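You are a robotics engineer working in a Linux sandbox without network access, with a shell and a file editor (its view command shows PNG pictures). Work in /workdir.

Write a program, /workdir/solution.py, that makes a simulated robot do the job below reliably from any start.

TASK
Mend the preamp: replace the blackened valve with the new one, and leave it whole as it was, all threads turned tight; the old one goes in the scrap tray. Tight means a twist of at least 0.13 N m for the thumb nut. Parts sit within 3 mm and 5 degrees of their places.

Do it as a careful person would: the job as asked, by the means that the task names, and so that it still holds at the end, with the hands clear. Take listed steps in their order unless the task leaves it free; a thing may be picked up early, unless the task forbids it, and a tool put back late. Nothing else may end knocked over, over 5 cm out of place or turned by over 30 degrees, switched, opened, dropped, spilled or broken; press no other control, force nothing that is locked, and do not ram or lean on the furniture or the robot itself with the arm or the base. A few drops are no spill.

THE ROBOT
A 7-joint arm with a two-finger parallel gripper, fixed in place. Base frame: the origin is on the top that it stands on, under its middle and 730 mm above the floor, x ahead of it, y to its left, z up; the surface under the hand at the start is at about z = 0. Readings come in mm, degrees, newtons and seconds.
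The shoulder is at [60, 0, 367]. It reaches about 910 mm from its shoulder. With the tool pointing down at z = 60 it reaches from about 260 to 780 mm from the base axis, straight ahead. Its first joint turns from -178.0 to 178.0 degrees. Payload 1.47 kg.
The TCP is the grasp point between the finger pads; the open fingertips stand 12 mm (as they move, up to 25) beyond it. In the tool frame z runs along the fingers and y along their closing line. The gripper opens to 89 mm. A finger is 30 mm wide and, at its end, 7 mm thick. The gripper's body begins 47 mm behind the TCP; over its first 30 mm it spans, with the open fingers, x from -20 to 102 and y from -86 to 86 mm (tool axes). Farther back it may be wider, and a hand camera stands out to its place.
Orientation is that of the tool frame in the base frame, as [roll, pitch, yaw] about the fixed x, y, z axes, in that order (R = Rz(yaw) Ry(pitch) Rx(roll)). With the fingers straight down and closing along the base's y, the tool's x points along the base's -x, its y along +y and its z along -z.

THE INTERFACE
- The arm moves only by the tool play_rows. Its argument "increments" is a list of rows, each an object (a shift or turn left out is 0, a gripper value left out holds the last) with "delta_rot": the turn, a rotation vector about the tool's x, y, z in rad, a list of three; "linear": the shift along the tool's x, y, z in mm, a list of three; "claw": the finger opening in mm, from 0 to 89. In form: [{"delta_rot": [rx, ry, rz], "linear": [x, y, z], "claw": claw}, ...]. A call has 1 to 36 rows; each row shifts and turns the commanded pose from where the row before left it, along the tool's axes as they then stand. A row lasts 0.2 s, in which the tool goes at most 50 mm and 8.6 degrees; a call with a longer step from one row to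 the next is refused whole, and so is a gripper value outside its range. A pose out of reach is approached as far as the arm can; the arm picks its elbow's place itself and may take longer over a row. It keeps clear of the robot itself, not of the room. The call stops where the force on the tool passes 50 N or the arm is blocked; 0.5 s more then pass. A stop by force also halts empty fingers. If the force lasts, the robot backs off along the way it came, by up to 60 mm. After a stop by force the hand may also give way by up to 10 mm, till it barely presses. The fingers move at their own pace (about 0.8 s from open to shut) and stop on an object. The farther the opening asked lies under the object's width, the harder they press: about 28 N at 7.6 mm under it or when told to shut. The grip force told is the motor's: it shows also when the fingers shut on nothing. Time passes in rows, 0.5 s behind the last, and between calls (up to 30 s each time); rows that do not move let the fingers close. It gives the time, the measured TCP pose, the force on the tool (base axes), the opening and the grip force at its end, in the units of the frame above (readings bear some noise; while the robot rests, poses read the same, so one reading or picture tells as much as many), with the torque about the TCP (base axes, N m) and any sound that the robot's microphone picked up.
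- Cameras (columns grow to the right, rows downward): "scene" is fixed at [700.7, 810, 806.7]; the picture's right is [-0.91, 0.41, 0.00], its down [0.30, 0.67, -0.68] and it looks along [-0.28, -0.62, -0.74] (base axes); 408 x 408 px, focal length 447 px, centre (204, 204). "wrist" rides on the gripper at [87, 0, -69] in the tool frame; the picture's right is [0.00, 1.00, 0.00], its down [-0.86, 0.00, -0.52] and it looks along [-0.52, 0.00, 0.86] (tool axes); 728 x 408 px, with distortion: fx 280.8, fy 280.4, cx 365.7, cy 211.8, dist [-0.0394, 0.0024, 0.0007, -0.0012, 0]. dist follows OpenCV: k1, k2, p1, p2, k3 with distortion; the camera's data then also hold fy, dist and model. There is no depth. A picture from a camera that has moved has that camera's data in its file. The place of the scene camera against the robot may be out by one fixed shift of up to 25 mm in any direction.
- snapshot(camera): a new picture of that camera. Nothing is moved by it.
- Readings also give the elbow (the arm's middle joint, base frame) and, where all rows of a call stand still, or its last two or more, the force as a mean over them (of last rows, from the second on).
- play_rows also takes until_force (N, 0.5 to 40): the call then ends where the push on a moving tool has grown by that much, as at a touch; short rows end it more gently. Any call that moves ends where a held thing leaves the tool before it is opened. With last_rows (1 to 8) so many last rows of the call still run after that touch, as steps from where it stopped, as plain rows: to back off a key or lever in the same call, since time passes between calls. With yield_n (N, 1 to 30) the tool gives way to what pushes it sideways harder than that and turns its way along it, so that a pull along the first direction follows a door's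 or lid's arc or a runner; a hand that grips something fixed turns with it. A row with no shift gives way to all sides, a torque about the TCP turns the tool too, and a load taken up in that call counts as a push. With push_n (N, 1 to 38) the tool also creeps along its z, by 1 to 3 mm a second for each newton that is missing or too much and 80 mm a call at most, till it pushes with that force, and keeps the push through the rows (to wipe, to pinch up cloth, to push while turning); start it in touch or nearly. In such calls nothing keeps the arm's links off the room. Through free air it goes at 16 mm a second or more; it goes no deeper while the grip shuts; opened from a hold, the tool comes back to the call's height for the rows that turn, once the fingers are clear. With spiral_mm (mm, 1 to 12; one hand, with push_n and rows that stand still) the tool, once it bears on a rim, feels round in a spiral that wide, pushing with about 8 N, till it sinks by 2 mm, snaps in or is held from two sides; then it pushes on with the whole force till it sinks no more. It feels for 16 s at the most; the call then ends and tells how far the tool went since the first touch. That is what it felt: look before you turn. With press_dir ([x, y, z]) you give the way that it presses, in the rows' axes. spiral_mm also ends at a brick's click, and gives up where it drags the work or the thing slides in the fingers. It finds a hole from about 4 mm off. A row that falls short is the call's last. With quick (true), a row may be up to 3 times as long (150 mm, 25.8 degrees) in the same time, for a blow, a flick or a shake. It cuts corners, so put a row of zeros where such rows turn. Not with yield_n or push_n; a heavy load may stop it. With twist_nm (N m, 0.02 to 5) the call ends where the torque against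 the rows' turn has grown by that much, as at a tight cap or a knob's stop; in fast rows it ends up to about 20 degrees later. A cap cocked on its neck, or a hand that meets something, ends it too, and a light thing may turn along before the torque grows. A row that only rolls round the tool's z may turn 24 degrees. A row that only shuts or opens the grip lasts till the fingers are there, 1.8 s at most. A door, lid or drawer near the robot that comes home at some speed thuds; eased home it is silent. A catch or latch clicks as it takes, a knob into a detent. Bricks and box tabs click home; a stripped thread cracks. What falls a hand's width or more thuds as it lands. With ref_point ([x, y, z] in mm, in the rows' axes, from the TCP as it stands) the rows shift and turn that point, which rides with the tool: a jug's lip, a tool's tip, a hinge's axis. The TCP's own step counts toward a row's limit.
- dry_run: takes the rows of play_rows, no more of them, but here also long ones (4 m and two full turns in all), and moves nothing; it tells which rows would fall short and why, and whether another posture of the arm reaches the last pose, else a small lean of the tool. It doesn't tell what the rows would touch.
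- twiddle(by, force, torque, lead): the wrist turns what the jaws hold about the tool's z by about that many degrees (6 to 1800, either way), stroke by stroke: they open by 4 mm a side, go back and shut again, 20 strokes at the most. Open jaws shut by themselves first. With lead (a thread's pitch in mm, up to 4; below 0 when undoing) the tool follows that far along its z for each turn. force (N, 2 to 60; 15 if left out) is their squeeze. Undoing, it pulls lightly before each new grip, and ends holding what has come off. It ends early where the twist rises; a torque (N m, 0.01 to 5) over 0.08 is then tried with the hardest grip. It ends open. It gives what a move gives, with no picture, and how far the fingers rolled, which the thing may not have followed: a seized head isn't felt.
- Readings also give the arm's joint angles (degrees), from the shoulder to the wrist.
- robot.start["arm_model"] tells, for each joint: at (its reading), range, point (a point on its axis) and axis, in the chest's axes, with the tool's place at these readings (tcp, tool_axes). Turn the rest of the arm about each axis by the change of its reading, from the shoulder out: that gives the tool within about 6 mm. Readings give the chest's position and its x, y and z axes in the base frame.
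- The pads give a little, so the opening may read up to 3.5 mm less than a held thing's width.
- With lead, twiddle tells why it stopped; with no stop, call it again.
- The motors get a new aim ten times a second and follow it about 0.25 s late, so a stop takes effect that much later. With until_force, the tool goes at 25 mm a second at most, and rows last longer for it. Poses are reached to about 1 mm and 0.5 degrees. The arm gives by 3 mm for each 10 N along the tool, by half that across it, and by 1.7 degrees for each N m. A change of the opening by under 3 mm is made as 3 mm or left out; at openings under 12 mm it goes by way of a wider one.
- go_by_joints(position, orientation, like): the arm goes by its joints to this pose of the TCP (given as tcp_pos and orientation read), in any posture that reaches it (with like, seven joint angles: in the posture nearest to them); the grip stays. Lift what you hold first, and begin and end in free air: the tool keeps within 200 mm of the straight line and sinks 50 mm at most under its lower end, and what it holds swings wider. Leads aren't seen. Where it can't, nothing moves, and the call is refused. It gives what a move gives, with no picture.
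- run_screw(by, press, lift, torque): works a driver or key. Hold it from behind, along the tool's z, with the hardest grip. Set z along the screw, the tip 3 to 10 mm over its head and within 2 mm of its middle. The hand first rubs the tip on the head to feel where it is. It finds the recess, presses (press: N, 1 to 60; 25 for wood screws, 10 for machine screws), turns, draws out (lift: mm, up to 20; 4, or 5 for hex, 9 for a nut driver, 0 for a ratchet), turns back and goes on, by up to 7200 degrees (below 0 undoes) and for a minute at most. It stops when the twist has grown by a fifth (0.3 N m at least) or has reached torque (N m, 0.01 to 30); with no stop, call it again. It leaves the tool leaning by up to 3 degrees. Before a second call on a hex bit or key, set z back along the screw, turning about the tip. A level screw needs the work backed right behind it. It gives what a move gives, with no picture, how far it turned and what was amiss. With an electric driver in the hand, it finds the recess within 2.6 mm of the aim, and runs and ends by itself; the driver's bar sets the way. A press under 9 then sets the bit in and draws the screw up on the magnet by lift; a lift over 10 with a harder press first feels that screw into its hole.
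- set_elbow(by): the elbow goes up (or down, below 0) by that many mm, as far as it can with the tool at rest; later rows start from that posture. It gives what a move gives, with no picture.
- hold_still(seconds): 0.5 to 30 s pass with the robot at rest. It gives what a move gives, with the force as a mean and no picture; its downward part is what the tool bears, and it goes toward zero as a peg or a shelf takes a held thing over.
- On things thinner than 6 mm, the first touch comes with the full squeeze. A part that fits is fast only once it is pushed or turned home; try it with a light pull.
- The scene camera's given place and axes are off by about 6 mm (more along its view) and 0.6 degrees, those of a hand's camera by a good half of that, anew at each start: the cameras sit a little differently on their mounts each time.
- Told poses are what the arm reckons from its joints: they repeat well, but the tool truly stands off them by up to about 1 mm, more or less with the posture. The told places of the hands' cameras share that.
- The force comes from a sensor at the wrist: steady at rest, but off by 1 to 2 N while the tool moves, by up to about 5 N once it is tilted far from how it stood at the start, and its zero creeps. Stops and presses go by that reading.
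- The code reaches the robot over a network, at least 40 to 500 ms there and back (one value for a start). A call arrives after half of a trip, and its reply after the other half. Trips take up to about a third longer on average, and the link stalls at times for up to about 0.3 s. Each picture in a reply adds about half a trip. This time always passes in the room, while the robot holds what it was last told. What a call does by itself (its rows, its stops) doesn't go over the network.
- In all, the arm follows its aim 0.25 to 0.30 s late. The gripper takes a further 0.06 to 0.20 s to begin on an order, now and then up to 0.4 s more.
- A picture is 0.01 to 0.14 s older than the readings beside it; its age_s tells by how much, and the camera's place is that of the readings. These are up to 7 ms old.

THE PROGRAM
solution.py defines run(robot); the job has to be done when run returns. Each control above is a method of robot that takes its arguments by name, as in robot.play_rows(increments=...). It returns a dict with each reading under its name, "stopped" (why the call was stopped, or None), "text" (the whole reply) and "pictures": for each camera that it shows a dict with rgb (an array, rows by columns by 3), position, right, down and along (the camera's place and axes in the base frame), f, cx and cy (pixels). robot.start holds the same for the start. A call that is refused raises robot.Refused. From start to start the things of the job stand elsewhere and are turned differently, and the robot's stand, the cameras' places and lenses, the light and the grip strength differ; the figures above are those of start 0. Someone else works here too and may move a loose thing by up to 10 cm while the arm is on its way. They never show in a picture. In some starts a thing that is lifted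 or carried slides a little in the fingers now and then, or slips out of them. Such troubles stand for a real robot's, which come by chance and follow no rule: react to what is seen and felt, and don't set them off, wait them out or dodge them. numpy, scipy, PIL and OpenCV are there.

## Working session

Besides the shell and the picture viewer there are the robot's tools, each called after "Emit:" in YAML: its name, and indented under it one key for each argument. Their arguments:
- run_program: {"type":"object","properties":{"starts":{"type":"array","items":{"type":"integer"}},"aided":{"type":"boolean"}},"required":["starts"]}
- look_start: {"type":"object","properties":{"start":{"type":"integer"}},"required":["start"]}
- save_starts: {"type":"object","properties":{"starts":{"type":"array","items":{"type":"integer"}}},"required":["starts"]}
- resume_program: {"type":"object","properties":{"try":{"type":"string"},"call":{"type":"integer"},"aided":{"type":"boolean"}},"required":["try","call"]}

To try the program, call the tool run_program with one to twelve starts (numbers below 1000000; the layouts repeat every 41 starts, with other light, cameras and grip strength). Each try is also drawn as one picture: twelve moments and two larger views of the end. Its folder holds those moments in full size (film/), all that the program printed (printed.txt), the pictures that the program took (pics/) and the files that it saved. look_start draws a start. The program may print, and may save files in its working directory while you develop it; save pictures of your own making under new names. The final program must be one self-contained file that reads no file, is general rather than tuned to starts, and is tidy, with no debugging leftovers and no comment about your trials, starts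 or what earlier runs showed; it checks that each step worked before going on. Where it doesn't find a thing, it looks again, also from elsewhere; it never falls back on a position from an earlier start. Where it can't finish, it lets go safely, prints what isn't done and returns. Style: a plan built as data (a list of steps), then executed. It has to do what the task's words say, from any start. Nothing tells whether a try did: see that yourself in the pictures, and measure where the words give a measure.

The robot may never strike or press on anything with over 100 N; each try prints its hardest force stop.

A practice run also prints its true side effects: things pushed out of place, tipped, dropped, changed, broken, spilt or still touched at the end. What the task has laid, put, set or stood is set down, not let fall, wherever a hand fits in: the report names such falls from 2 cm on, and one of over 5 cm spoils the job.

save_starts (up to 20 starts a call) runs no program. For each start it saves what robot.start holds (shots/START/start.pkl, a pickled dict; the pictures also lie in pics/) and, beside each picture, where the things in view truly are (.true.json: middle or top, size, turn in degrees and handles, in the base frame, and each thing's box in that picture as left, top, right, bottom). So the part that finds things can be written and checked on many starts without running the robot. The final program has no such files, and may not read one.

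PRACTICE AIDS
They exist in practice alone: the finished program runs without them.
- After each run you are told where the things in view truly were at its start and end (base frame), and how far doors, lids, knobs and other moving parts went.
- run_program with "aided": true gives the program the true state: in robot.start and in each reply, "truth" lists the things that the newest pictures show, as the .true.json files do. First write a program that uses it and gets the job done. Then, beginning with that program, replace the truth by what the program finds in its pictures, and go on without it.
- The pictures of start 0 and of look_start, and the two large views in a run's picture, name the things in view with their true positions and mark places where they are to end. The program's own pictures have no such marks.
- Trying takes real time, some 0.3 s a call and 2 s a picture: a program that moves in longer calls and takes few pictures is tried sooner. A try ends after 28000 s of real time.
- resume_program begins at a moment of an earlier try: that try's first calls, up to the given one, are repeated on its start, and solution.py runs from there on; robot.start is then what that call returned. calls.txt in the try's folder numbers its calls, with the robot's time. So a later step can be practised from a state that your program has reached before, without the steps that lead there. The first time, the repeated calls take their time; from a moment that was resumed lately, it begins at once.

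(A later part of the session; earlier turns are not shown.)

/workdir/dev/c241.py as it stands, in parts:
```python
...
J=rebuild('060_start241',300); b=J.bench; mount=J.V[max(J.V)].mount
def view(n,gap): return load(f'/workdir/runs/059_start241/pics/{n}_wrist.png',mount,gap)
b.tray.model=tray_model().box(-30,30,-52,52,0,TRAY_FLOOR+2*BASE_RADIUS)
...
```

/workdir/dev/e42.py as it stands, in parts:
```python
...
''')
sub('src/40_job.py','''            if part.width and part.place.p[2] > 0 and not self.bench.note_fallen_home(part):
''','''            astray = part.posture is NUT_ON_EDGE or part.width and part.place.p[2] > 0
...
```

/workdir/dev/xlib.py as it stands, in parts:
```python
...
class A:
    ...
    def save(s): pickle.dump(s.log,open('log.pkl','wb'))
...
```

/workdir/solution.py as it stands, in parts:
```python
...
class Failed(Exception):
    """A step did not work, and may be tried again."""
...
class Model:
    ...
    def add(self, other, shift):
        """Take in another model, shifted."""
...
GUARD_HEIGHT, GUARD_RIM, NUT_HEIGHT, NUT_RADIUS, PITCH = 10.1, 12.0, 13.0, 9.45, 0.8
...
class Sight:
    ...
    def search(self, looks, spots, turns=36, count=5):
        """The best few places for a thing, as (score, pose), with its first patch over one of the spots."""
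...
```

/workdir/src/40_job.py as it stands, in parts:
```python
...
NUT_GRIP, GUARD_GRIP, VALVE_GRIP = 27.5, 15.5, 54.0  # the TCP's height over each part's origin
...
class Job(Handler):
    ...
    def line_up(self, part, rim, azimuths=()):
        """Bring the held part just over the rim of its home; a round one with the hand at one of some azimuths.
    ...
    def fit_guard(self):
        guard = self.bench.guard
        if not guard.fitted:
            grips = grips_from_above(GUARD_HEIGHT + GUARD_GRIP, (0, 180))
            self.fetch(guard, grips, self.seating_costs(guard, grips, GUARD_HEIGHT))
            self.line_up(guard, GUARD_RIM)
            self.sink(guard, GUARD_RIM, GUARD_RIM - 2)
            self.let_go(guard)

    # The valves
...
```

```bash
cd /workdir && sed -n 150,245p src/12_things.py; sed -n 290,351p src/10_fit.py; cat dev/flip.py dev/mk.sh
```

```text
        likeness = self.share(materials, spots[:, None] + grid((-3, 3), (-3, 3), anchor[2]))
        spots = spots[np.argsort(-likeness)[:min(600, (likeness > 0.15).sum())]]
        if not len(spots):
            return []
        places = np.vstack([np.insert(spots - turn("z", yaw) @ anchor * (1, 1, 0), 2, yaw, 1)
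                            for yaw in np.arange(turns) * 360 / turns])
        scores, found = self.score(looks, places), []
        steps = np.array(list(product(*[(0, -1, 1)] * 3, (0,))))
        while len(found) < count and scores.max() > 0.1:
            best = places[scores.argmax()]
            scores[scores.argmax()] = 0
            for size in (3, 3, 2, 2, 1, 1, 0.5):
                near = best + steps * size
                tried = self.score(looks, near)
                best = near[tried.argmax()]
            scores[np.linalg.norm((places - best) * (1, 1, 0, 1), axis=1) < 30] = 0
            found.append((float(tried.max()), flat_pose(best, *best[2:])))
        return sorted(found, key=lambda entry: -entry[0])


# A thing's looks are patches: their materials, their weight (below 0: anything else) and their points.

@dataclass(eq=False)
class Posture:
    """A way for a thing to lie: its looks in a level frame on the bench, and its own frame in that one."""
    looks: list
    offset: Pose
    slack: np.ndarray
    turns: int = 36  # at how many turns its looks are tried
    yaws: tuple = (0, 6, -6)  # by how much it may be turned from what they tell
    repeats: tuple = ()  # shifts along it after which its edges look nearly the same

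    def place(self, pose):
        """The level frame in which a thing at this pose lies: on the bench, or on top of another thing."""
        level = pose @ self.offset.inv()
        return flat_pose(level.p, level.yaw, level.p[2] * (level.p[2] > 3))


def preamp_posture(guard):
    looks = [(("steel",), 1, grid((-31, -10, 10, 31), (47, 55, 63), 73)),
             (("steel",), -0.7, border(46, 22, 73) + (0, 55, 0)),
             (("cream",), 1, grid((-91, -68, 68, 91), (42, 66), DECK)),
             (("cream",), 0.5, grid((-91, -62, 0, 62, 91), (-31,), DECK)),
             (("cream",), -0.5, border(112, 69, DECK / 2) + (0, 18, 0))]
    looks += [(("black",), 1, grid((-90, -66, -22, 22, 66, 90), (-17, 17), GUARD_TOP))] * guard
    return Posture(looks, Pose(0 * UP), NEAR_BENCH)


TRAY_FLAT = Posture([(("red",), 0.1, grid((22, 30), (44, 52), TRAY_FLOOR)),
                     (("red",), 1, grid((-30, 0, 30), (-50, -17, 17, 50), TRAY_FLOOR)),
                     (("red",), 1, border(41, 63, TRAY_RIM - 5)),
                     (("red",), -1, border(51, 73, TRAY_RIM - 5))], Pose(0 * UP), ON_BENCH)
GUARD_FLAT = Posture([(("black",), 1, grid((-22, 0, 22), (-16, 0, 16), GUARD_HEIGHT)),
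                      (("black",), 1, grid((-91, -68, -44, 44, 68, 91), (-18, 18), GUARD_HEIGHT)),
                      (BENCH, 1, border(106, 33, GUARD_HEIGHT / 2))],
                     Pose(UP * GUARD_HEIGHT), NEAR_BENCH, repeats=(22, -22, 22, -22))
NUT_FLAT = Posture([(("brass",), 1, circle(6.2, NUT_HEIGHT, 8)),
                    (("brass",), -0.7, circle(15, NUT_HEIGHT - 3, 12)),
                    (BENCH, 0.5, circle(24, NUT_HEIGHT / 2, 12))], Pose(0 * UP), ROUND_ON_BENCH, 1, (0,))
NUT_ON_EDGE = Posture(NUT_FLAT.looks, Pose(vec(-NUT_HEIGHT / 2, 0, NUT_RADIUS), frame(vec(1, 0, 0), UP)),
                      ROLLED_OVER, 1, (0, 30, -30, 60, -60, 90))
STANDING = Posture([(("black", "glass", "steel"), 1, circle(7, PIN + VALVE_TOP - 3, 8)),
                    (("black", "glass", "steel", "brown"), 1,
                     np.vstack([circle(7, PIN + z, 4) for z in (3, 15, 30, 45)])),
                    (BENCH, 1, circle(30, 40, 12))], Pose(UP * PIN), ROUND_ON_BENCH, 1, (0,))
LYING = Posture([(("brown",), 1.3, grid((4, 9.5, 15), (-9, 0, 9), 15)),
                 (("glass", "black"), 1, grid((28, 37, 46, 54), (-4, 4), 15)),
                 (("brown",), -0.5, grid((-10, 30, 40), (-9, 9), 15)),
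                 (BENCH, 1, border(50, 26, 8) + (25, 0, 0))],
                Pose(UP * 15, frame(vec(1, 0, -0.03), UP)), ROLLED_OVER)


def soundness(view, pose):
    """Two signs of a sound valve: the light that comes through its glass, and the glitter of its mirrored top."""
    facing = azimuth(pose.local(view.camera.p))
    wall = [heading(facing + angle) * GLASS_RADIUS + UP * z for angle in range(-60, 61, 15) for z in range(24, 42, 3)]
    top = np.vstack([circle(radius, VALVE_TOP - radius ** 2 / 25, 16) for radius in (2, 4, 6, 8)])
    wall, top = (np.log(view.colours(pose(points)).mean(1) + 6) for points in (wall, top))
    return vec(np.median(wall), top.std())


def stripe_angle(view, pose):
    """By how much a valve is turned from a pose, told by the pale stripe on its base; None if that isn't seen."""
    outward = circle(1, 0, 360) @ turn("z", 90)
    points = pose(outward[:, None] * BASE_RADIUS + np.arange(4, 15, 2)[:, None] * UP)
    light = np.log(view.colours(points).mean(2) + 6).mean(1)
    facing = outward @ unit(pose.local(view.camera.p) * (1, 1, 0))
    band = (light - np.maximum(np.roll(light, 16), np.roll(light, -16))) * (facing > 0.5)
    peak = band.argmax()
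    if band[peak] * facing[peak] < 0.35:
        return None
    near = peak + np.arange(-14, 15)
    weight = np.maximum(light[near % 360] - (light[peak] - 0.7 * band[peak]), 0)
    return wrap(float(near @ weight / weight.sum()))


    return offset, np.clip((strength - 0.15) / 0.6, 0, 1), rows


FREE = 1e4
ON_BENCH = vec(FREE, FREE, 1e-3, 1e-5, 1e-5, FREE)
NEAR_BENCH = vec(FREE, FREE, 1.0, 0.002, 0.002, FREE)
ROUND_ON_BENCH = vec(FREE, FREE, 0.3, 1e-5, 1e-5, 1e-5)
ROLLED_OVER = vec(0.5, 5, 5, 0.2, 0.01, 1e-4)
AT_HOME = vec(0.4, 0.4, 5, 1e-5, 1e-5, 1e-5)
NEAR_HOME = vec(4, 4, 5, 0.01, 0.04, 0.04)
IN_JAWS = vec(3, 0.7, 2, 0.003, 0.001, 0.008)
OFF_BENCH = vec(FREE, FREE, FREE, 0.01, 0.01, FREE)
MOUNT_SLACK = vec(4, 4, 8, 0.008, 0.008, 0.008)
POSE_SLACK = vec(0.25, 0.25, 0.25, 0.0006, 0.0006, 0.0006)


def fit(views, model, pose, slack=ON_BENCH, spans=(5, 4, 3, 2, 2, 1.5), axes=None, singly=None):
    """Move a model till its edges lie on those of the views.

    slack says how far the pose may stray from the guess, along and about some axes (by default its own).
    Given the model's poses as the views show it singly, their shared mount is fitted as well.
    Returns the pose and the share of the model's edge points that found an edge.
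    """
    guess, mount, match = pose, views[0].mount, 0.0
    count = 12 if singly else 6
    spread = np.eye(12)
    if axes is not None:
        spread[:3, :3] = spread[3:6, 3:6] = guess.R.T @ axes
    prior = (spread * np.r_[slack, MOUNT_SLACK] ** -2.0 @ spread.T)[:count, :count]
    for span in spans:
        normal, pull = prior, -prior @ np.r_[guess.way_to(pose), mount][:count]
        found = []
        for view, shown in zip(views, singly or [pose] * len(views)):
            offset, weight, rows = edge_rows(view, model, shown, span)
            found.append((np.abs(offset) < 1.0) & (weight > 0.1))
            weight = weight / (1 + (offset / (0.35 * span)) ** 2) / (0.4 * span) ** 2
            if singly:
                offset = offset + rows[:, :6] @ pose.way_to(shown)
            block, wish = rows.T @ (rows * weight[:, None]), rows.T @ (weight * offset)
            if len(views) > 1:
                # Each view's own pose is a little off, which limits what it can tell.
                lost = block[:, 6:] @ np.linalg.inv(block[6:, 6:] + np.diag(POSE_SLACK ** -2.0))
                block, wish = block - lost @ block[6:], wish - lost @ wish[6:]
            normal, pull = normal + block[:count, :count], pull + wish[:count]
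        step = np.linalg.solve(normal, pull)
        pose, singly = pose.nudged(step[:6]), None
        mount[:count - 6] += step[6:]
        found = np.concatenate(found)
        match = found.sum() / max(len(found), 12)
    return pose, match


def best_fit(views, model, guesses, slack, axes=None):
    """The fit that matches best from some guesses, of which the likeliest come first."""
    best = guesses[0], 0.0
    for guess in guesses:
        best = max(best, fit(views, model, guess, slack, axes=axes), key=lambda entry: entry[1])
        if best[1] > 0.85:
            break
    return best




# ---- development: turn the right nut over once it is off, and lay the spare valve along the preamp's front
def _flip(job):
    job.turn_over(job.bench.nuts[1])
def _wedge(job):
    b=job.bench; v=b.new
    if b.held is not v:
        job.fetch(v, low_grips(v,(42,),(0,180),(0,),(0,)))
    job.inspect(b.preamp)
    best=[]
    for sy,y in ((-1,-37-19),(1,73+19)):
        for yaw in (0,180):
            for x in (0,40,-40):
                p=b.preamp.pose@flat_pose((x+(25 if yaw else -25),y),yaw)@LYING.offset@b.grasp.inv()
                far=p.shifted(b.preamp.pose.R[:,1]*sy*45)
                best.append((job.rate([far],v.opening,job.load(),way=UP*HOVER)[0],len(best),far,sy))
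    c,_,far,sy=min(best); L('wedge',c,sy)
    if np.isinf(c): return job.put_aside()
    job.travel(far.raised(HOVER)); job.set_down(far)
    job.inspect(v)
    # roll it to the wall by its ends
    v.spare_opening=89-v.width
    way=-b.preamp.pose.R[:,1]*sy
    grip=job.approach(v,[(0,Pose(vec(25,a,15),downward(angle,0)).backed(10)) for a in (6,-6) for angle in (90,-90) if (v.place.R[:,1]*a)@way<0])
    if grip:
        job.come_down(v,grip); job.arm.grip(69); job.arm.touch(grip.shifted(way*46),force=3); v.pose=v.pose.shifted(job.arm.aim.p-grip.p); job.arm.grip(89); job.arm.go(job.arm.aim.backed(HOVER))
    v.spare_opening=WIDE
_plan0=make_plan
def make_plan(job):
    p=_plan0(job); return p[:5]+[('flip',_flip,job)]+p[5:9]+[('wedge',_wedge,job)]+p[9:]
#!/bin/bash
# mk.sh [tries] [extra files]
cd /workdir && T=${1:-8}; shift; cat src/*.py dev/trace.py "$@" | sed "s/^TRIES = 8/TRIES = $T/" > solution.py && python -c "import ast;ast.parse(open('/workdir/solution.py').read())"
```

```bash
cd /workdir && cat src/20_arm.py
```

```text
# ----------------------------------------------------------------------- arm

class Chain:
    """The arm's kinematics, for many poses at once, with the elbow kept upright."""

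    DRIVEN = [0, 1, 3, 4, 5, 6]
    LEVER, WRIST, EASY_REACH = 300.0, 240.0, 700.0

    def __init__(self, start):
        model = start["arm_model"]
        chest = Pose(vec(*start["chest position"]), np.array(start["chest axes"]).T)
        self.at = np.array(model["at"])
        self.low, self.high = np.array(model["range"]).T
        self.points, self.axes = chest(model["point"]), unit(np.array(model["axis"]) @ chest.R.T)
        self.tool = chest @ Pose(vec(*model["tcp"]), np.array(model["tool_axes"]).T)
        self.shoulder, self.foot = self.points[1], self.points[1] * (1, 1, 0)

    def forward(self, joints):
        """The tool's places, its axes and the Jacobians at these joint angles."""
        R, shift = np.tile(np.eye(3), (len(joints), 1, 1)), np.zeros((len(joints), 3))
        axes, points = [], []
        for axis, point, angle in zip(self.axes, self.points, np.radians(joints - self.at).T):
            axes.append(R @ axis)
            points.append(R @ point + shift)
            swing = turn_by(axes[-1] * angle[:, None])
            R, shift = swing @ R, np.einsum("nij,nj->ni", swing, shift - points[-1]) + points[-1]
        p = R @ self.tool.p + shift
        columns = [np.hstack([np.cross(a, p - b), a * self.LEVER]) for a, b in zip(axes, points)]
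        return p, R @ self.tool.R, np.stack(columns, -1)

    def descend(self, p, R, joints):
        """Damped Newton steps from these joint angles toward the poses."""
        joints = np.array(joints, float)
        for _ in range(30):
            at, axes, jacobian = self.forward(joints)
            twist = Rotation.from_matrix(R @ axes.transpose(0, 2, 1)).as_rotvec()
            miss = np.hstack([p - at, twist * self.LEVER])
            J = jacobian[:, :, self.DRIVEN]
            step = np.linalg.solve(J.transpose(0, 2, 1) @ J + 20 * np.eye(6),
                                   np.einsum("nij,ni->nj", J, miss)[..., None])[..., 0]
            joints[:, self.DRIVEN] += np.degrees(step / np.maximum(np.abs(step).max(1, keepdims=True) / 0.4, 1))
        joints[:, [4, 6]] = wrap(joints[:, [4, 6]])
        room = np.minimum(joints - self.low, self.high - joints).min(1)
        agility = np.linalg.svd(J, compute_uv=False)[:, -1]
        ease = np.min([room / 25, agility / 60, (joints[:, 1] + 60) / 30], 0).clip(0, 1)
        return joints, np.where(np.linalg.norm(miss, axis=1) < 0.5, ease, 0)

    def solve(self, poses):
        """Joint angles for each pose and their ease, from 0 (out of reach) to 1."""
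        p, R = np.array([pose.p for pose in poses]), np.array([pose.R for pose in poses])
        wrist = p - self.WRIST * R[:, :, 2] - self.shoulder
        seed = np.tile(vec(0, 10, 0, 100, 0, 60, 0), (len(poses), 1))
        seed[:, 0] = np.degrees(np.arctan2(wrist[:, 1], wrist[:, 0]))
        spare = self.forward(seed)[1].transpose(0, 2, 1) @ R
        seed[:, 6] = np.degrees(np.arctan2(spare[:, 1, 0] - spare[:, 0, 1], spare[:, 0, 0] + spare[:, 1, 1]))
        return self.descend(p, R, seed)

    def wrists(self, poses, joints):
        """Where the wrist bends, beside the tool's axis, at some poses with their joint angles."""
        spins = turn_by(self.axes[6] @ self.tool.R * np.radians(self.at[6] - joints[:, 6:]))
        return np.array([pose(point) for pose, point in zip(poses, spins @ self.tool.local(self.points[5]))])

    def overhead(self, pose, height):
        """The pose raised to a height, and drawn in as far as that needs."""
        pose = pose.raised(max(height - pose.p[2], 0))
        wrist = pose.backed(self.WRIST).p - self.shoulder
        excess = np.hypot(*wrist[:2]) - np.sqrt(max(self.EASY_REACH ** 2 - wrist[2] ** 2, 0))
        return pose.shifted(-heading(azimuth(wrist)) * max(excess, 0))

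    def radius(self, p):
        return np.linalg.norm((p - self.shoulder)[..., :2], axis=-1)

    def bearing(self, p):
        return azimuth(p - self.shoulder)


class Arm:
    """The robot's controls, with a record of the pose that it was last told to take."""

    GIVE = vec(0.2, 0.2, 0.45)  # mm for each newton, with the tool upright

    def __init__(self, robot):
        self.robot, self.chain = robot, Chain(robot.start)
        self.note(robot.start)
        self.aim = self.pose
        self.mount = np.zeros(6)
        self.camera = self.pose.inv() @ View(robot.start["pictures"]["wrist"]).told

    def call(self, control, **arguments):
        try:
            self.note(control(**arguments))
        except self.robot.Refused as refusal:
            raise Failed(f"the robot refused: {refusal}") from None

    def note(self, reply):
        self.pose = Pose(vec(*reply["tcp_pos"]),
                         Rotation.from_euler("xyz", reply["orientation"], degrees=True).as_matrix())
        self.joints, self.force, self.moment = (vec(*reply[key]) for key in ("joint angles", "wrist_force", "moment"))
        self.gap, self.text, self.stopped = reply["finger_gap"], reply["text"], reply["stopped"]
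        self.lost = "left the" in (self.stopped or "")

    def play(self, poses, claw=None, **options):
        """Play a row for each pose, carrying over what rounding leaves; tell whether nothing stopped the arm."""
        rows, here = [], self.aim
        for pose in poses:
            shift, twist = here.local(pose.p).round(1), turn_between(here.R, pose.R).round(3)
            rows.append({"linear": shift.tolist(), "delta_rot": twist.tolist()})
            here = here.nudged(np.r_[shift, twist])
        if claw is not None:
            rows[0]["claw"] = float(claw)
        for first in range(0, len(rows), 36):
            self.call(self.robot.play_rows, increments=rows[first:first + 36], **options)
            if self.stopped:
                self.aim = self.pose
                return False
        self.aim = here
        return True

    def move(self, *goals, step=40.0, rest=0, **options):
        """Go in straight lines through some poses, and rest for some rows; tell whether nothing stopped the arm."""
        poses = []
        for start, goal in zip((self.aim, *goals), goals):
            way = start.way_to(goal)
            count = int(max(np.linalg.norm(way[:3]) / step, np.linalg.norm(way[3:]) / np.radians(8))) + 1
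            poses += [start.nudged(way * (i + 1) / count) for i in range(count)]
        return self.play(poses + poses[-1:] * rest, **options)

    def go(self, *goals, **options):
        """A move through free air."""
        if not self.move(*goals, **options):
            raise Failed(f"the arm was stopped on its way: {self.stopped}")

    def touch(self, goal, force=3.0, step=2.0):
        """Go gently toward a pose; tell whether something was met on the way."""
        start, way = self.aim, unit(goal.p - self.aim.p)
        if self.move(goal, step=step, until_force=force):
            return False
        self.aim = Pose(start.p + way * ((self.pose.p - start.p) @ way), goal.R)
        return True

    def settle(self, goal):
        """Go to a pose in free air, and take out most of what the readings still show of a miss."""
        self.go(goal, step=10)
        for _ in range(2):
            miss = goal.p - self.pose.p
            if np.linalg.norm(miss * (1, 1, 0.5)) < 0.7:
                break
            self.aim = self.aim.shifted(-0.6 * miss)
            self.go(goal)

    def roll(self, degrees, advance=0.0, **options):
        """Roll about the tool's axis while advancing along it."""
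        count = int(abs(degrees) / 23.5) + 1
        way = vec(0, 0, advance, 0, 0, np.radians(degrees))
        return self.play([self.aim.nudged(way * (i + 1) / count) for i in range(count)], **options)

    def grip(self, opening):
        self.play([self.aim], claw=opening)

    def press(self, force, **options):
        """Push down for a second or more, then let up; return whether something snapped home, and the torque felt."""
        self.play([self.aim] * 5, push_n=force, **options)
        heard, torque = self.text, self.moment[2]
        for _ in range(4):
            if np.linalg.norm(self.force) > 3.5:
                self.go(self.aim.shifted(self.GIVE * self.force))
                heard += self.text
        self.aim = self.pose
        return "snap" in heard, torque

    def twiddle(self, degrees, torque):
        """Turn a nut on by up to some degrees; tell whether the twist rose to the torque."""
        self.call(self.robot.twiddle, by=degrees, torque=torque, lead=PITCH, force=30)
        self.aim = self.pose
        return "rose to the torque" in self.text

    def swing(self, goal, joints):
        """Go to a pose by the joints, in stages if the way bends much, and by rows if that is refused."""
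        places, axes, _ = self.chain.forward(np.linspace(self.joints, joints, 13))
        way = list(map(Pose, places, axes))
        if np.linalg.norm(places[6] - places[::12].mean(0)) > 140 or places[6, 2] < places[::12, 2].min() - 25:
            self.swing(way[6], (self.joints + joints) / 2)
            return self.swing(goal, joints)
        try:
            self.call(self.robot.go_by_joints, position=goal.p.tolist(), like=joints.tolist(),
                      orientation=Rotation.from_matrix(goal.R).as_euler("xyz", degrees=True).tolist())
            self.aim = self.pose if self.stopped else goal
        except Failed:
            self.move(*way[1:-1], goal)
        if self.stopped or np.linalg.norm(self.pose.p - goal.p) > 10:
            raise Failed(f"the arm didn't get there: {self.stopped}")

    def look(self):
        """A view from the hand camera, placed by the tool's readings, with which its own data don't quite agree."""
        self.call(self.robot.hold_still, seconds=0.5)
        view = View(self.robot.snapshot(camera="wrist")["pictures"]["wrist"], self.mount)
        view.tool, view.told = self.pose, self.pose @ self.camera
        view.blinds.append((hand_model(self.gap), view.tool))
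        return view
```

```bash
cd /workdir && python3 - <<'E'
import glob,re,numpy as np
out=[]
for f in sorted(glob.glob('runs/0[4-6]*/trace.txt')):
    t=open(f).read()
    if '== put the guard back' not in t: continue
    s=t.split('== put the guard back')[1].split('\n== ')[0]
    for m in re.finditer(r'grasp \[([^\]]*)\] \[[^\]]*\] vs home \[([^\]]*)\]',s):
        out.append((float(m.group(1).split()[2]),f.split('/')[1]))
out.sort()
z=np.array([o[0] for o in out]); print(len(z),np.percentile(z,[0,5,50,95,100])); print(out[:5],out[-8:])
E
```

```text
119 [14.21 14.6  15.29 18.3  22.8 ]
[(14.21, '048_start132'), (14.4, '048_start125'), (14.5, '047_start163'), (14.58, '054_start167'), (14.6, '044_start46')] [(18.1, '054_start161'), (18.3, '044_start65'), (18.3, '049_start138'), (18.4, '053_start159'), (18.41, '051_start149'), (18.6, '054_start172'), (18.71, '041_start36'), (22.8, '063_start176')]
```

```bash
cd /workdir && python3 - <<'E'
import sys; sys.path.insert(0,'dev'); from sub import sub
sub('src/40_job.py','''            self.line_up(guard, GUARD_RIM)
''','''            self.line_up(guard, GUARD_RIM)
            if self.bench.grasp.p[2] > GUARD_GRIP + 5.5:
                raise Failed("the guard meets its studs too early, as it would upside down")
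''')
E
cat src/*.py > solution.py && cp solution.py dev/final_064.py && awk 'length>120' solution.py | wc -l && python3 - <<'E'
import ast,re,collections
src=open('/workdir/solution.py').read(); tree=ast.parse(src)
defs=set()
for n in ast.walk(tree):
    if isinstance(n,(ast.FunctionDef,ast.ClassDef)): defs.add(n.name)
    if isinstance(n,(ast.Import,ast.ImportFrom)): defs|={a.asname or a.name for a in n.names}
for n in tree.body:
    if isinstance(n,ast.Assign):
        defs|={m.id for t in n.targets for m in ast.walk(t) if isinstance(m,ast.Name)}
used=collections.Counter([n.id for n in ast.walk(tree) if isinstance(n,ast.Name) and isinstance(n.ctx,ast.Load)]+[n.attr for n in ast.walk(tree) if isinstance(n,ast.Attribute)])
print('unused:',[d for d in defs if not used[d] and not d.startswith('__')])
print([l for l in src.split('\n') if re.search(r'\bprint\(|\bopen\(|truth|trial|debug|TODO|start \d',l)])
E
sed -n 1,30p solution.py
```

```text
0
unused: ['run']
['            print(f"Trying to {name}: {trouble}.")', '            print("Not done: " + "; ".join(name for name, *_ in plan[number:]) + ".")', '    print("The preamp is mended.")']
"""Mend the valve preamp: nuts off, guard off, valves swapped, guard on, nuts tight.

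Things are found in the hand camera's pictures by fitting the edges of simple
models to them; the same fit calibrates the camera on its mount.  The job is a
list of steps (see make_plan), each of which checks its own result.
Lengths are in mm, angles in degrees unless they are rotation vectors.
"""
from contextlib import suppress
from dataclasses import dataclass, field
from functools import cached_property
from itertools import product

import cv2
import numpy as np
from scipy import ndimage
from scipy.spatial.transform import Rotation


class Failed(Exception):
    """A step did not work, and may be tried again."""


# ------------------------------------------------------------------ geometry

UP = np.array([0.0, 0.0, 1.0])


def vec(*parts):
    return np.array(parts, float)
```

Emit:
run_program:
  starts: [400,401,402,403,404,405,406,407,408,409,410,411]

```text
start 400: the program ran to its end; ended at 772 s after 488 calls; force stops 0; side effects: none; picture: runs/064_start400/film.png
truly, at the start (base frame, mm): valve preamp middle [600.0, -137.0, 58.0], turned 163.0 degrees; valve guard middle [605.0, -120.0, 100.0], turned 163.0 degrees; valve middle [634.0, -128.0, 61.0], turned 163.0 degrees; valve middle [600.0, -300.0, 15.0], turned -92.0 degrees; thumb nut middle [683.0, -143.0, 112.0], turned 163.0 degrees; thumb nut middle [526.0, -96.0, 112.0], turned 163.0 degrees; blackened valve middle [576.0, -111.0, 61.0], turned 163.0 degrees; scrap tray top [375.0, -325.0, 4.0], turned 180.0 degrees; scrap tray middle [375.0, -325.0, 13.0], turned 180.0 degrees; noise module middle [273.0, -327.0, 26.0], turned 177.0 degrees; preamp leaflet middle [494.0, -525.0, 133.0], turned 180.0 degrees
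truly, at the end (base frame, mm): valve preamp middle [600.0, -137.0, 58.0], turned 163.0 degrees; valve guard middle [605.0, -120.0, 100.0], turned 163.0 degrees; valve middle [633.0, -129.0, 61.0], turned 163.0 degrees; valve middle [576.0, -111.0, 62.0], turned 163.0 degrees; thumb nut middle [683.0, -144.0, 112.0], turned 15.0 degrees; thumb nut middle [526.0, -96.0, 112.0], turned -22.0 degrees; blackened valve middle [392.0, -328.0, 19.0], turned 1.0 degrees; scrap tray top [375.0, -325.0, 4.0], turned 180.0 degrees; valve block middle [715.0, -297.0, 10.0], turned 180.0 degrees; scrap tray middle [375.0, -325.0, 13.0], turned 180.0 degrees
The preamp is mended.

start 401: the program ran to its end; ended at 857 s after 510 calls; force stops 0; side effects: none; picture: runs/064_start401/film.png
truly, at the start (base frame, mm): valve preamp middle [580.0, 415.0, 58.0], turned -98.0 degrees; valve guard middle [562.0, 417.0, 100.0], turned -98.0 degrees; valve middle [566.0, 447.0, 61.0], turned -98.0 degrees; valve middle [680.0, 229.0, 15.0], turned -74.0 degrees; thumb nut middle [573.0, 498.0, 112.0], turned -98.0 degrees; thumb nut middle [551.0, 336.0, 112.0], turned -98.0 degrees; blackened valve middle [558.0, 387.0, 61.0], turned -98.0 degrees; scrap tray top [543.0, 163.0, 4.0], turned -2.0 degrees; noise module middle [495.0, 33.0, 26.0], turned -138.0 degrees; modular synth case middle [316.0, -33.0, 22.0], turned -135.0 degrees; scrap tray middle [543.0, 163.0, 13.0], turned -2.0 degrees
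truly, at the end (base frame, mm): valve preamp middle [571.0, 414.0, 58.0], turned -98.0 degrees; valve guard middle [553.0, 416.0, 100.0], turned -97.0 degrees; valve middle [557.0, 446.0, 61.0], turned -98.0 degrees; valve middle [549.0, 387.0, 61.0], turned -98.0 degrees; thumb nut middle [564.0, 497.0, 112.0], turned -89.0 degrees; thumb nut middle [542.0, 335.0, 112.0], turned 73.0 degrees; blackened valve middle [542.0, 153.0, 19.0], turned 162.0 degrees; scrap tray top [543.0, 163.0, 4.0], turned -2.0 degrees; valve block middle [786.0, 366.0, 10.0], turned -135.0 degrees; scrap tray middle [543.0, 163.0, 13.0], turned -2.0 degrees
The preamp is mended.

start 402: the program ran to its end; ended at 1178 s after 636 calls; force stops 0; side effects: none; picture: runs/064_start402/film.png
truly, at the start (base frame, mm): valve preamp middle [652.0, 194.0, 58.0], turned 176.0 degrees; valve guard middle [653.0, 212.0, 100.0], turned 176.0 degrees; valve middle [683.0, 210.0, 61.0], turned 176.0 degrees; valve middle [688.0, 384.0, 15.0], turned 26.0 degrees; thumb nut middle [735.0, 207.0, 112.0], turned 176.0 degrees; thumb nut middle [572.0, 218.0, 112.0], turned 176.0 degrees; blackened valve middle [623.0, 214.0, 61.0], turned 176.0 degrees; scrap tray top [566.0, 36.0, 4.0], turned -135.0 degrees; noise module middle [495.0, -38.0, 26.0], turned -138.0 degrees; modular synth case middle [316.0, -104.0, 22.0], turned -135.0 degrees; scrap tray middle [566.0, 36.0, 13.0], turned -135.0 degrees
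truly, at the end (base frame, mm): valve preamp middle [652.0, 194.0, 58.0], turned 176.0 degrees; valve guard middle [653.0, 211.0, 100.0], turned 176.0 degrees; valve middle [683.0, 210.0, 61.0], turned 176.0 degrees; valve middle [623.0, 213.0, 62.0], turned 176.0 degrees; thumb nut middle [735.0, 206.0, 112.0], turned 150.0 degrees; thumb nut middle [571.0, 217.0, 112.0], turned -56.0 degrees; blackened valve middle [566.0, 31.0, 19.0], turned -128.0 degrees; scrap tray top [566.0, 36.0, 4.0], turned -135.0 degrees; preamp leaflet middle [794.0, -18.0, 133.0], turned -133.0 degrees; valve block middle [786.0, 296.0, 10.0], turned -135.0 degrees; scrap tray middle [566.0, 36.0, 13.0], turned -135.0 degrees; noise module middle [495.0, -38.0, 26.0], turned -138.0 degrees
Trying to fit the new valve: the new valve has fallen over.
The preamp is mended.

start 403: the program ran to its end; ended at 884 s after 521 calls; force stops 0; side effects: none; picture: runs/064_start403/film.png
truly, at the start (base frame, mm): valve preamp middle [421.0, 409.0, 58.0], turned -128.0 degrees; valve guard middle [407.0, 420.0, 100.0], turned -128.0 degrees; valve middle [425.0, 443.0, 61.0], turned -128.0 degrees; valve middle [806.0, 288.0, 15.0], turned 59.0 degrees; thumb nut middle [457.0, 484.0, 112.0], turned -128.0 degrees; thumb nut middle [357.0, 355.0, 112.0], turned -128.0 degrees; blackened valve middle [389.0, 396.0, 61.0], turned -128.0 degrees; scrap tray top [412.0, 91.0, 4.0], turned 149.0 degrees; scrap tray middle [412.0, 91.0, 13.0], turned 149.0 degrees; valve block middle [645.0, 296.0, 10.0], turned -135.0 degrees; noise module middle [354.0, -38.0, 26.0], turned -138.0 degrees; preamp leaflet middle [665.0, 3.0, 133.0], turned -136.0 degrees
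truly, at the end (base frame, mm): valve preamp middle [421.0, 408.0, 58.0], turned -128.0 degrees; valve guard middle [407.0, 420.0, 100.0], turned -128.0 degrees; valve middle [426.0, 443.0, 61.0], turned -128.0 degrees; valve middle [389.0, 396.0, 62.0], turned -128.0 degrees; thumb nut middle [457.0, 484.0, 112.0], turned -49.0 degrees; thumb nut middle [357.0, 355.0, 112.0], turned -134.0 degrees; blackened valve middle [404.0, 95.0, 19.0], turned -25.0 degrees; scrap tray top [412.0, 91.0, 4.0], turned 149.0 degrees; valve block middle [645.0, 296.0, 10.0], turned -135.0 degrees
Trying to fit the new valve: the new valve doesn't sit well in the jaws.
The preamp is mended.

start 404: the program ran to its end; ended at 827 s after 518 calls; force stops 0; side effects: none; picture: runs/064_start404/film.png
truly, at the start (base frame, mm): valve preamp middle [49.0, 596.0, 58.0], turned -98.0 degrees; valve guard middle [31.0, 599.0, 100.0], turned -98.0 degrees; valve middle [35.0, 628.0, 61.0], turned -98.0 degrees; valve middle [212.0, 618.0, 15.0], turned 99.0 degrees; thumb nut middle [43.0, 680.0, 112.0], turned -98.0 degrees; thumb nut middle [19.0, 518.0, 112.0], turned -98.0 degrees; blackened valve middle [26.0, 569.0, 61.0], turned -98.0 degrees; scrap tray top [239.0, 379.0, 4.0], turned 179.0 degrees; noise module middle [327.0, 273.0, 26.0], turned -93.0 degrees; scrap tray middle [239.0, 379.0, 13.0], turned 179.0 degrees; modular synth case middle [247.0, 100.0, 22.0], turned -90.0 degrees; modular synth leaflet middle [534.0, 40.0, 133.0], turned -90.0 degrees; preamp leaflet middle [483.0, 545.0, 133.0], turned -93.0 degrees
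truly, at the end (base frame, mm): valve preamp middle [48.0, 596.0, 58.0], turned -99.0 degrees; valve guard middle [30.0, 599.0, 100.0], turned -99.0 degrees; valve middle [35.0, 628.0, 61.0], turned -99.0 degrees; valve middle [26.0, 569.0, 62.0], turned -99.0 degrees; thumb nut middle [43.0, 680.0, 112.0], turned 65.0 degrees; thumb nut middle [18.0, 518.0, 112.0], turned 43.0 degrees; blackened valve middle [245.0, 377.0, 19.0], turned -8.0 degrees; scrap tray top [239.0, 379.0, 4.0], turned 179.0 degrees; valve block middle [297.0, 715.0, 10.0], turned -90.0 degrees; scrap tray middle [239.0, 379.0, 13.0], turned 179.0 degrees
The preamp is mended.

start 405: the program ran to its end; ended at 891 s after 530 calls; force stops 0; side effects: none; picture: runs/064_start405/film.png
truly, at the start (base frame, mm): valve preamp middle [586.0, 369.0, 58.0], turned 149.0 degrees; valve guard middle [595.0, 385.0, 100.0], turned 149.0 degrees; valve middle [621.0, 370.0, 61.0], turned 149.0 degrees; valve middle [784.0, 297.0, 14.0], turned -141.0 degrees; thumb nut middle [666.0, 343.0, 112.0], turned 149.0 degrees; thumb nut middle [525.0, 427.0, 112.0], turned 149.0 degrees; blackened valve middle [569.0, 400.0, 61.0], turned 149.0 degrees; scrap tray top [566.0, 106.0, 4.0], turned -135.0 degrees; modular synth leaflet middle [476.0, -278.0, 133.0], turned -135.0 degrees; modular synth case middle [316.0, -33.0, 22.0], turned -135.0 degrees; noise module middle [495.0, 33.0, 26.0], turned -138.0 degrees; scrap tray middle [566.0, 106.0, 13.0], turned -135.0 degrees; screw block middle [210.0, -245.0, 8.0], turned -135.0 degrees
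truly, at the end (base frame, mm): valve preamp middle [586.0, 369.0, 58.0], turned 149.0 degrees; valve guard middle [596.0, 385.0, 100.0], turned 149.0 degrees; valve middle [621.0, 369.0, 61.0], turned 149.0 degrees; valve middle [569.0, 400.0, 61.0], turned 149.0 degrees; thumb nut middle [666.0, 343.0, 112.0], turned -91.0 degrees; thumb nut middle [525.0, 426.0, 112.0], turned -115.0 degrees; blackened valve middle [569.0, 102.0, 19.0], turned 56.0 degrees; scrap tray top [566.0, 106.0, 4.0], turned -135.0 degrees; valve block middle [806.0, 354.0, 10.0], turned -130.0 degrees; scrap tray middle [566.0, 106.0, 13.0], turned -135.0 degrees; preamp leaflet middle [791.0, 55.0, 133.0], turned -138.0 degrees
The preamp is mended.

start 406: the program ran to its end; ended at 931 s after 491 calls; force stops 0; side effects: none; picture: runs/064_start406/film.png
truly, at the start (base frame, mm): valve preamp middle [496.0, 287.0, 58.0], turned -161.0 degrees; valve guard middle [490.0, 304.0, 100.0], turned -161.0 degrees; valve middle [518.0, 314.0, 61.0], turned -161.0 degrees; valve middle [686.0, 218.0, 15.0], turned 108.0 degrees; thumb nut middle [568.0, 331.0, 112.0], turned -161.0 degrees; thumb nut middle [413.0, 277.0, 112.0], turned -161.0 degrees; blackened valve middle [462.0, 294.0, 61.0], turned -161.0 degrees; scrap tray top [601.0, 71.0, 4.0], turned -135.0 degrees; modular synth case middle [351.0, -68.0, 22.0], turned -135.0 degrees; noise module middle [530.0, -3.0, 26.0], turned -138.0 degrees; scrap tray middle [601.0, 71.0, 13.0], turned -135.0 degrees
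truly, at the end (base frame, mm): valve preamp middle [496.0, 287.0, 58.0], turned -161.0 degrees; valve guard middle [490.0, 305.0, 100.0], turned -161.0 degrees; valve middle [518.0, 314.0, 61.0], turned -161.0 degrees; valve middle [462.0, 294.0, 61.0], turned -161.0 degrees; thumb nut middle [568.0, 331.0, 112.0], turned 45.0 degrees; thumb nut middle [413.0, 277.0, 112.0], turned 11.0 degrees; blackened valve middle [601.0, 64.0, 19.0], turned -145.0 degrees; scrap tray top [601.0, 71.0, 4.0], turned -135.0 degrees; scrap tray middle [601.0, 71.0, 13.0], turned -135.0 degrees; noise module middle [530.0, -3.0, 26.0], turned -138.0 degrees
The preamp is mended.

start 407: the program ran to its end; ended at 799 s after 490 calls; force stops 0; side effects: none; picture: runs/064_start407/film.png
truly, at the start (base frame, mm): valve preamp middle [542.0, 338.0, 58.0], turned 158.0 degrees; valve guard middle [549.0, 355.0, 100.0], turned 158.0 degrees; valve middle [577.0, 344.0, 61.0], turned 158.0 degrees; valve middle [490.0, 72.0, 15.0], turned -179.0 degrees; thumb nut middle [625.0, 324.0, 112.0], turned 158.0 degrees; thumb nut middle [473.0, 386.0, 112.0], turned 158.0 degrees; blackened valve middle [521.0, 366.0, 61.0], turned 158.0 degrees; scrap tray top [675.0, 124.0, 4.0], turned -105.0 degrees; noise module middle [460.0, -73.0, 26.0], turned -138.0 degrees; scrap tray middle [675.0, 124.0, 13.0], turned -105.0 degrees; modular synth case middle [281.0, -139.0, 22.0], turned -135.0 degrees; preamp leaflet middle [771.0, -49.0, 133.0], turned -135.0 degrees; valve block middle [751.0, 261.0, 10.0], turned -135.0 degrees
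truly, at the end (base frame, mm): valve preamp middle [542.0, 338.0, 58.0], turned 158.0 degrees; valve guard middle [549.0, 354.0, 100.0], turned 158.0 degrees; valve middle [576.0, 343.0, 61.0], turned 158.0 degrees; valve middle [520.0, 365.0, 61.0], turned 158.0 degrees; thumb nut middle [625.0, 324.0, 112.0], turned 121.0 degrees; thumb nut middle [473.0, 385.0, 112.0], turned -35.0 degrees; blackened valve middle [665.0, 114.0, 18.0], turned -110.0 degrees; scrap tray top [675.0, 124.0, 4.0], turned -105.0 degrees; valve block middle [751.0, 261.0, 10.0], turned -135.0 degrees; scrap tray middle [675.0, 124.0, 13.0], turned -105.0 degrees
The preamp is mended.

start 408: the program ran to its end; ended at 822 s after 512 calls; force stops 0; side effects: none; picture: runs/064_start408/film.png
truly, at the start (base frame, mm): valve preamp middle [638.0, 357.0, 58.0], turned -91.0 degrees; valve guard middle [620.0, 358.0, 100.0], turned -91.0 degrees; valve middle [620.0, 388.0, 61.0], turned -91.0 degrees; valve middle [793.0, 279.0, 15.0], turned -100.0 degrees; thumb nut middle [622.0, 440.0, 112.0], turned -91.0 degrees; thumb nut middle [618.0, 276.0, 112.0], turned -91.0 degrees; blackened valve middle [619.0, 328.0, 61.0], turned -91.0 degrees; scrap tray top [636.0, 106.0, 4.0], turned -135.0 degrees; modular synth case middle [387.0, -33.0, 22.0], turned -135.0 degrees; noise module middle [566.0, 33.0, 26.0], turned -138.0 degrees; modular synth leaflet middle [547.0, -278.0, 133.0], turned -135.0 degrees; screw block middle [281.0, -245.0, 8.0], turned -135.0 degrees; scrap tray middle [636.0, 106.0, 13.0], turned -135.0 degrees
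truly, at the end (base frame, mm): valve preamp middle [637.0, 357.0, 58.0], turned -92.0 degrees; valve guard middle [619.0, 358.0, 100.0], turned -92.0 degrees; valve middle [620.0, 388.0, 61.0], turned -92.0 degrees; valve middle [619.0, 328.0, 61.0], turned -92.0 degrees; thumb nut middle [621.0, 440.0, 112.0], turned -46.0 degrees; thumb nut middle [617.0, 276.0, 112.0], turned -32.0 degrees; blackened valve middle [631.0, 114.0, 19.0], turned 37.0 degrees; scrap tray top [636.0, 106.0, 4.0], turned -135.0 degrees; valve block middle [857.0, 367.0, 10.0], turned -135.0 degrees; scrap tray middle [636.0, 106.0, 13.0], turned -135.0 degrees; preamp leaflet middle [880.0, 77.0, 133.0], turned -132.0 degrees
The preamp is mended.

start 409: the program ran to its end; ended at 838 s after 506 calls; force stops 0; side effects: none; picture: runs/064_start409/film.png
truly, at the start (base frame, mm): valve preamp middle [636.0, 150.0, 58.0], turned -138.0 degrees; valve guard middle [624.0, 164.0, 100.0], turned -138.0 degrees; valve middle [647.0, 184.0, 61.0], turned -138.0 degrees; valve middle [431.0, 109.0, 15.0], turned -53.0 degrees; thumb nut middle [685.0, 218.0, 112.0], turned -138.0 degrees; thumb nut middle [563.0, 109.0, 112.0], turned -138.0 degrees; blackened valve middle [602.0, 143.0, 61.0], turned -138.0 degrees; scrap tray top [495.0, 36.0, 4.0], turned -135.0 degrees
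truly, at the end (base frame, mm): valve preamp middle [636.0, 150.0, 58.0], turned -138.0 degrees; valve guard middle [624.0, 165.0, 100.0], turned -138.0 degrees; valve middle [646.0, 184.0, 61.0], turned -138.0 degrees; valve middle [602.0, 144.0, 61.0], turned -138.0 degrees; thumb nut middle [685.0, 219.0, 112.0], turned -67.0 degrees; thumb nut middle [563.0, 109.0, 112.0], turned 35.0 degrees; blackened valve middle [494.0, 37.0, 19.0], turned 30.0 degrees; scrap tray top [495.0, 35.0, 4.0], turned -135.0 degrees; preamp leaflet middle [739.0, -11.0, 133.0], turned -134.0 degrees; valve block middle [715.0, 296.0, 10.0], turned -135.0 degrees; scrap tray middle [495.0, 35.0, 13.0], turned -135.0 degrees; noise module middle [424.0, -38.0, 26.0], turned -138.0 degrees
The preamp is mended.

start 410: the program ran to its end; ended at 999 s after 527 calls; force stops 0; side effects: none; picture: runs/064_start410/film.png
truly, at the start (base frame, mm): valve preamp middle [554.0, 371.0, 58.0], turned -114.0 degrees; valve guard middle [538.0, 379.0, 100.0], turned -114.0 degrees; valve middle [550.0, 406.0, 61.0], turned -114.0 degrees; valve middle [405.0, 238.0, 15.0], turned 122.0 degrees; thumb nut middle [570.0, 454.0, 112.0], turned -114.0 degrees; thumb nut middle [505.0, 304.0, 112.0], turned -114.0 degrees; blackened valve middle [526.0, 351.0, 61.0], turned -114.0 degrees; scrap tray top [498.0, 67.0, 4.0], turned 67.0 degrees; scrap tray middle [498.0, 67.0, 13.0], turned 67.0 degrees; noise module middle [424.0, -109.0, 26.0], turned -138.0 degrees; preamp leaflet middle [726.0, -43.0, 133.0], turned -129.0 degrees; valve block middle [716.0, 225.0, 10.0], turned -135.0 degrees; modular synth case middle [245.0, -175.0, 22.0], turned -135.0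 degrees
truly, at the end (base frame, mm): valve preamp middle [554.0, 372.0, 58.0], turned -114.0 degrees; valve guard middle [537.0, 379.0, 100.0], turned -114.0 degrees; valve middle [549.0, 406.0, 61.0], turned -114.0 degrees; valve middle [525.0, 352.0, 61.0], turned -114.0 degrees; thumb nut middle [570.0, 454.0, 112.0], turned 22.0 degrees; thumb nut middle [504.0, 304.0, 112.0], turned -11.0 degrees; blackened valve middle [490.0, 74.0, 19.0], turned 54.0 degrees; scrap tray top [498.0, 67.0, 4.0], turned 67.0 degrees; valve block middle [716.0, 225.0, 10.0], turned -135.0 degrees; scrap tray middle [498.0, 67.0, 13.0], turned 67.0 degrees
Trying to screw on the left thumb nut: the left thumb nut slipped out of the jaws.
The preamp is mended.

start 411: the program ran to its end; ended at 996 s after 629 calls; force stops 0; side effects: none; picture: runs/064_start411/film.png
truly, at the start (base frame, mm): valve preamp middle [451.0, 250.0, 58.0], turned -146.0 degrees; valve guard middle [441.0, 265.0, 100.0], turned -146.0 degrees; valve middle [466.0, 281.0, 61.0], turned -146.0 degrees; valve middle [572.0, 70.0, 15.0], turned -62.0 degrees; thumb nut middle [510.0, 310.0, 112.0], turned -146.0 degrees; thumb nut middle [373.0, 219.0, 112.0], turned -146.0 degrees; blackened valve middle [416.0, 248.0, 61.0], turned -146.0 degrees; scrap tray top [495.0, -35.0, 4.0], turned -135.0 degrees; scrap tray middle [495.0, -35.0, 13.0], turned -135.0 degrees; noise module middle [424.0, -109.0, 26.0], turned -138.0 degrees; preamp leaflet middle [719.0, -94.0, 133.0], turned -134.0 degrees; valve block middle [716.0, 225.0, 10.0], turned -135.0 degrees
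truly, at the end (base frame, mm): valve preamp middle [451.0, 250.0, 58.0], turned -146.0 degrees; valve guard middle [593.0, 109.0, 5.0], turned -179.0 degrees; valve middle [466.0, 281.0, 61.0], turned -146.0 degrees; valve middle [416.0, 248.0, 61.0], turned -146.0 degrees; thumb nut middle [611.0, 361.0, 7.0], turned 39.0 degrees; thumb nut middle [413.0, 361.0, 7.0], turned 40.0 degrees; blackened valve middle [483.0, -33.0, 19.0], turned -126.0 degrees; scrap tray top [495.0, -35.0, 4.0], turned -135.0 degrees; preamp leaflet middle [719.0, -94.0, 133.0], turned -134.0 degrees; valve block middle [716.0, 225.0, 10.0], turned -135.0 degrees; scrap tray middle [495.0, -35.0, 13.0], turned -135.0 degrees; noise module middle [424.0, -109.0, 26.0], turned -138.0 degrees
Trying to fit the new valve: the new valve slipped out of the jaws.
Trying to put the guard back: the guard meets its studs too early, as it would upside down.
Trying to put the guard back: the arm didn't get there: the held thing left the tool; the commanded pose is now the measured one.
Trying to put the guard back: the guard slipped out of the jaws.
Trying to put the guard back: the guard meets its studs too early, as it would upside down.
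Trying to put the guard back: the guard meets its studs too early, as it would upside down.
Trying to put the guard back: the guard meets its studs too early, as it would upside down.
Trying to put the guard back: the guard meets its studs too early, as it would upside down.
Trying to put the guard back: the guard meets its studs too early, as it would upside down.
Not done: put the guard back; screw on the left thumb nut; screw on the right thumb nut; slide the preamp back; look the work over.
```

View /workdir/runs/064_start411/film.png

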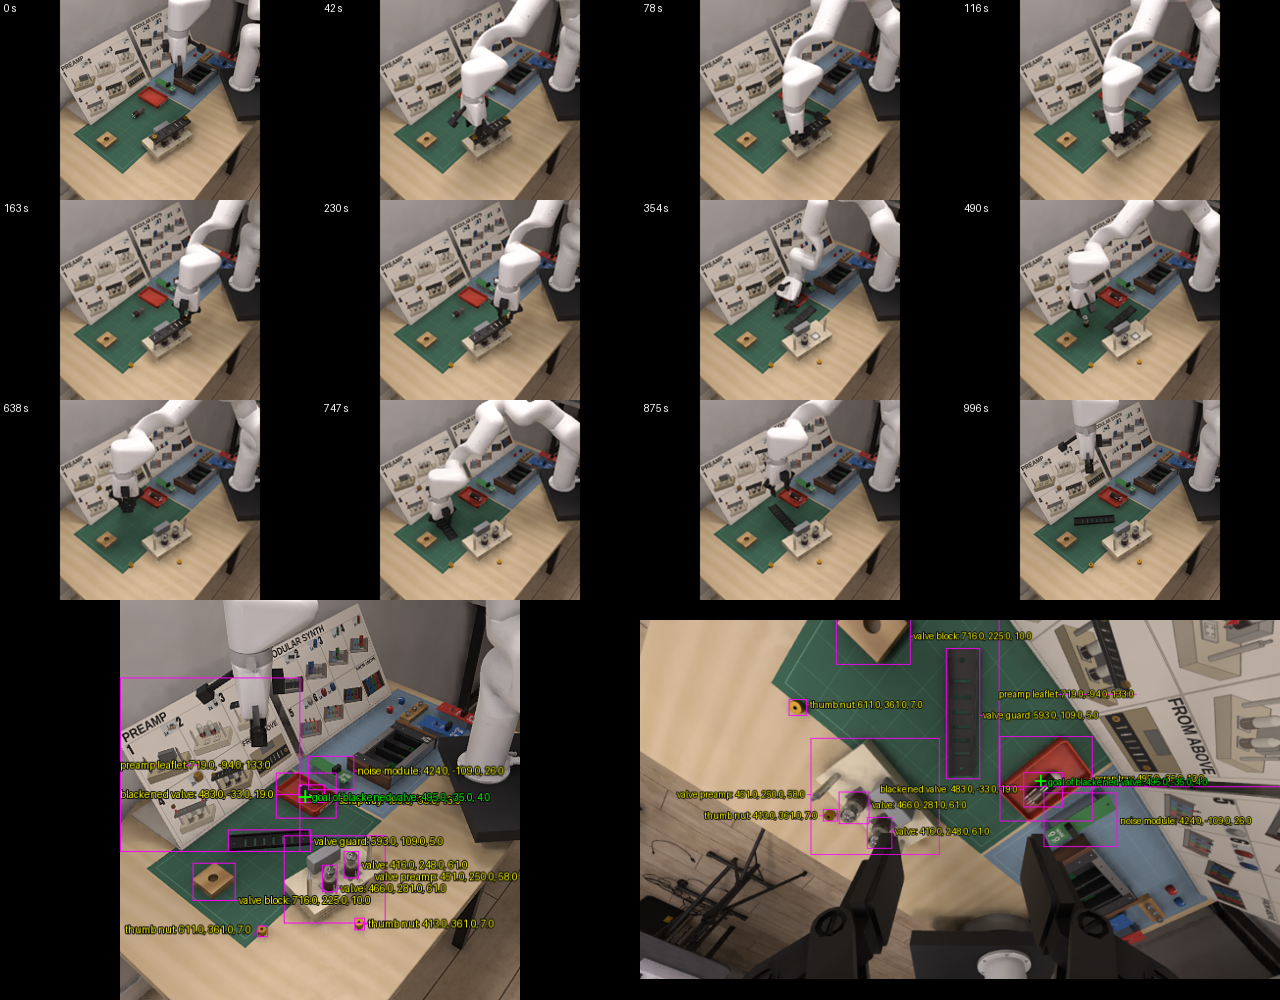

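```bash
cd /workdir && ls runs/064_start411/pics | grep wrist.png | sed 's/_wrist.png//' | sort -n | tr '\n' ' '; echo; head -5 runs/064_start411/calls.txt | cut -c1-200; wc -l runs/064_start411/calls.txt
```

```text
000 005 008 012 015 020 025 029 034 040 104 116 173 185 196 208 215 225 237 240 244 256 259 263 266 269 275 285 297 305 311 322 327 332 338 345 350 354 379 390 394 400 404 407 412 415 418 421 429 432 435 438 443 454 464 475 479 485 488 491 494 499 509 513 517 528 532 538 541 544 547 552 562 572 576 583 586 589 592 596 606 611 615 625 629 635 638 642 645 649 659 669 674 680 
1 1.4 s play_rows
2 5.0 s go_by_joints
3 6.1 s hold_still
4 6.2 s snapshot
5 8.6 s go_by_joints
629 runs/064_start411/calls.txt
```

```bash
cd /workdir && cat > dev/mont.py <<'E'
import sys
from PIL import Image, ImageDraw
d=f'runs/{sys.argv[1]}/pics/'; ns=sys.argv[2:]
W,H=485,272
im=Image.new('RGB',(W*3,H*((len(ns)+2)//3)))
for i,n in enumerate(ns):
    p=Image.open(d+f'{int(n):03d}_wrist.png').convert('RGB').point(lambda v:int(255*(v/255)**0.65)).resize((W,H)); ImageDraw.Draw(p).text((4,4),str(n),fill=(255,255,0))
    im.paste(p,(i%3*W,i//3*H))
im.save('pics/mont.png')
E
python3 dev/mont.py 064_start411 196 208 390 400 404 454 464 475 479 485 499 509
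```

```text
(no output)
```

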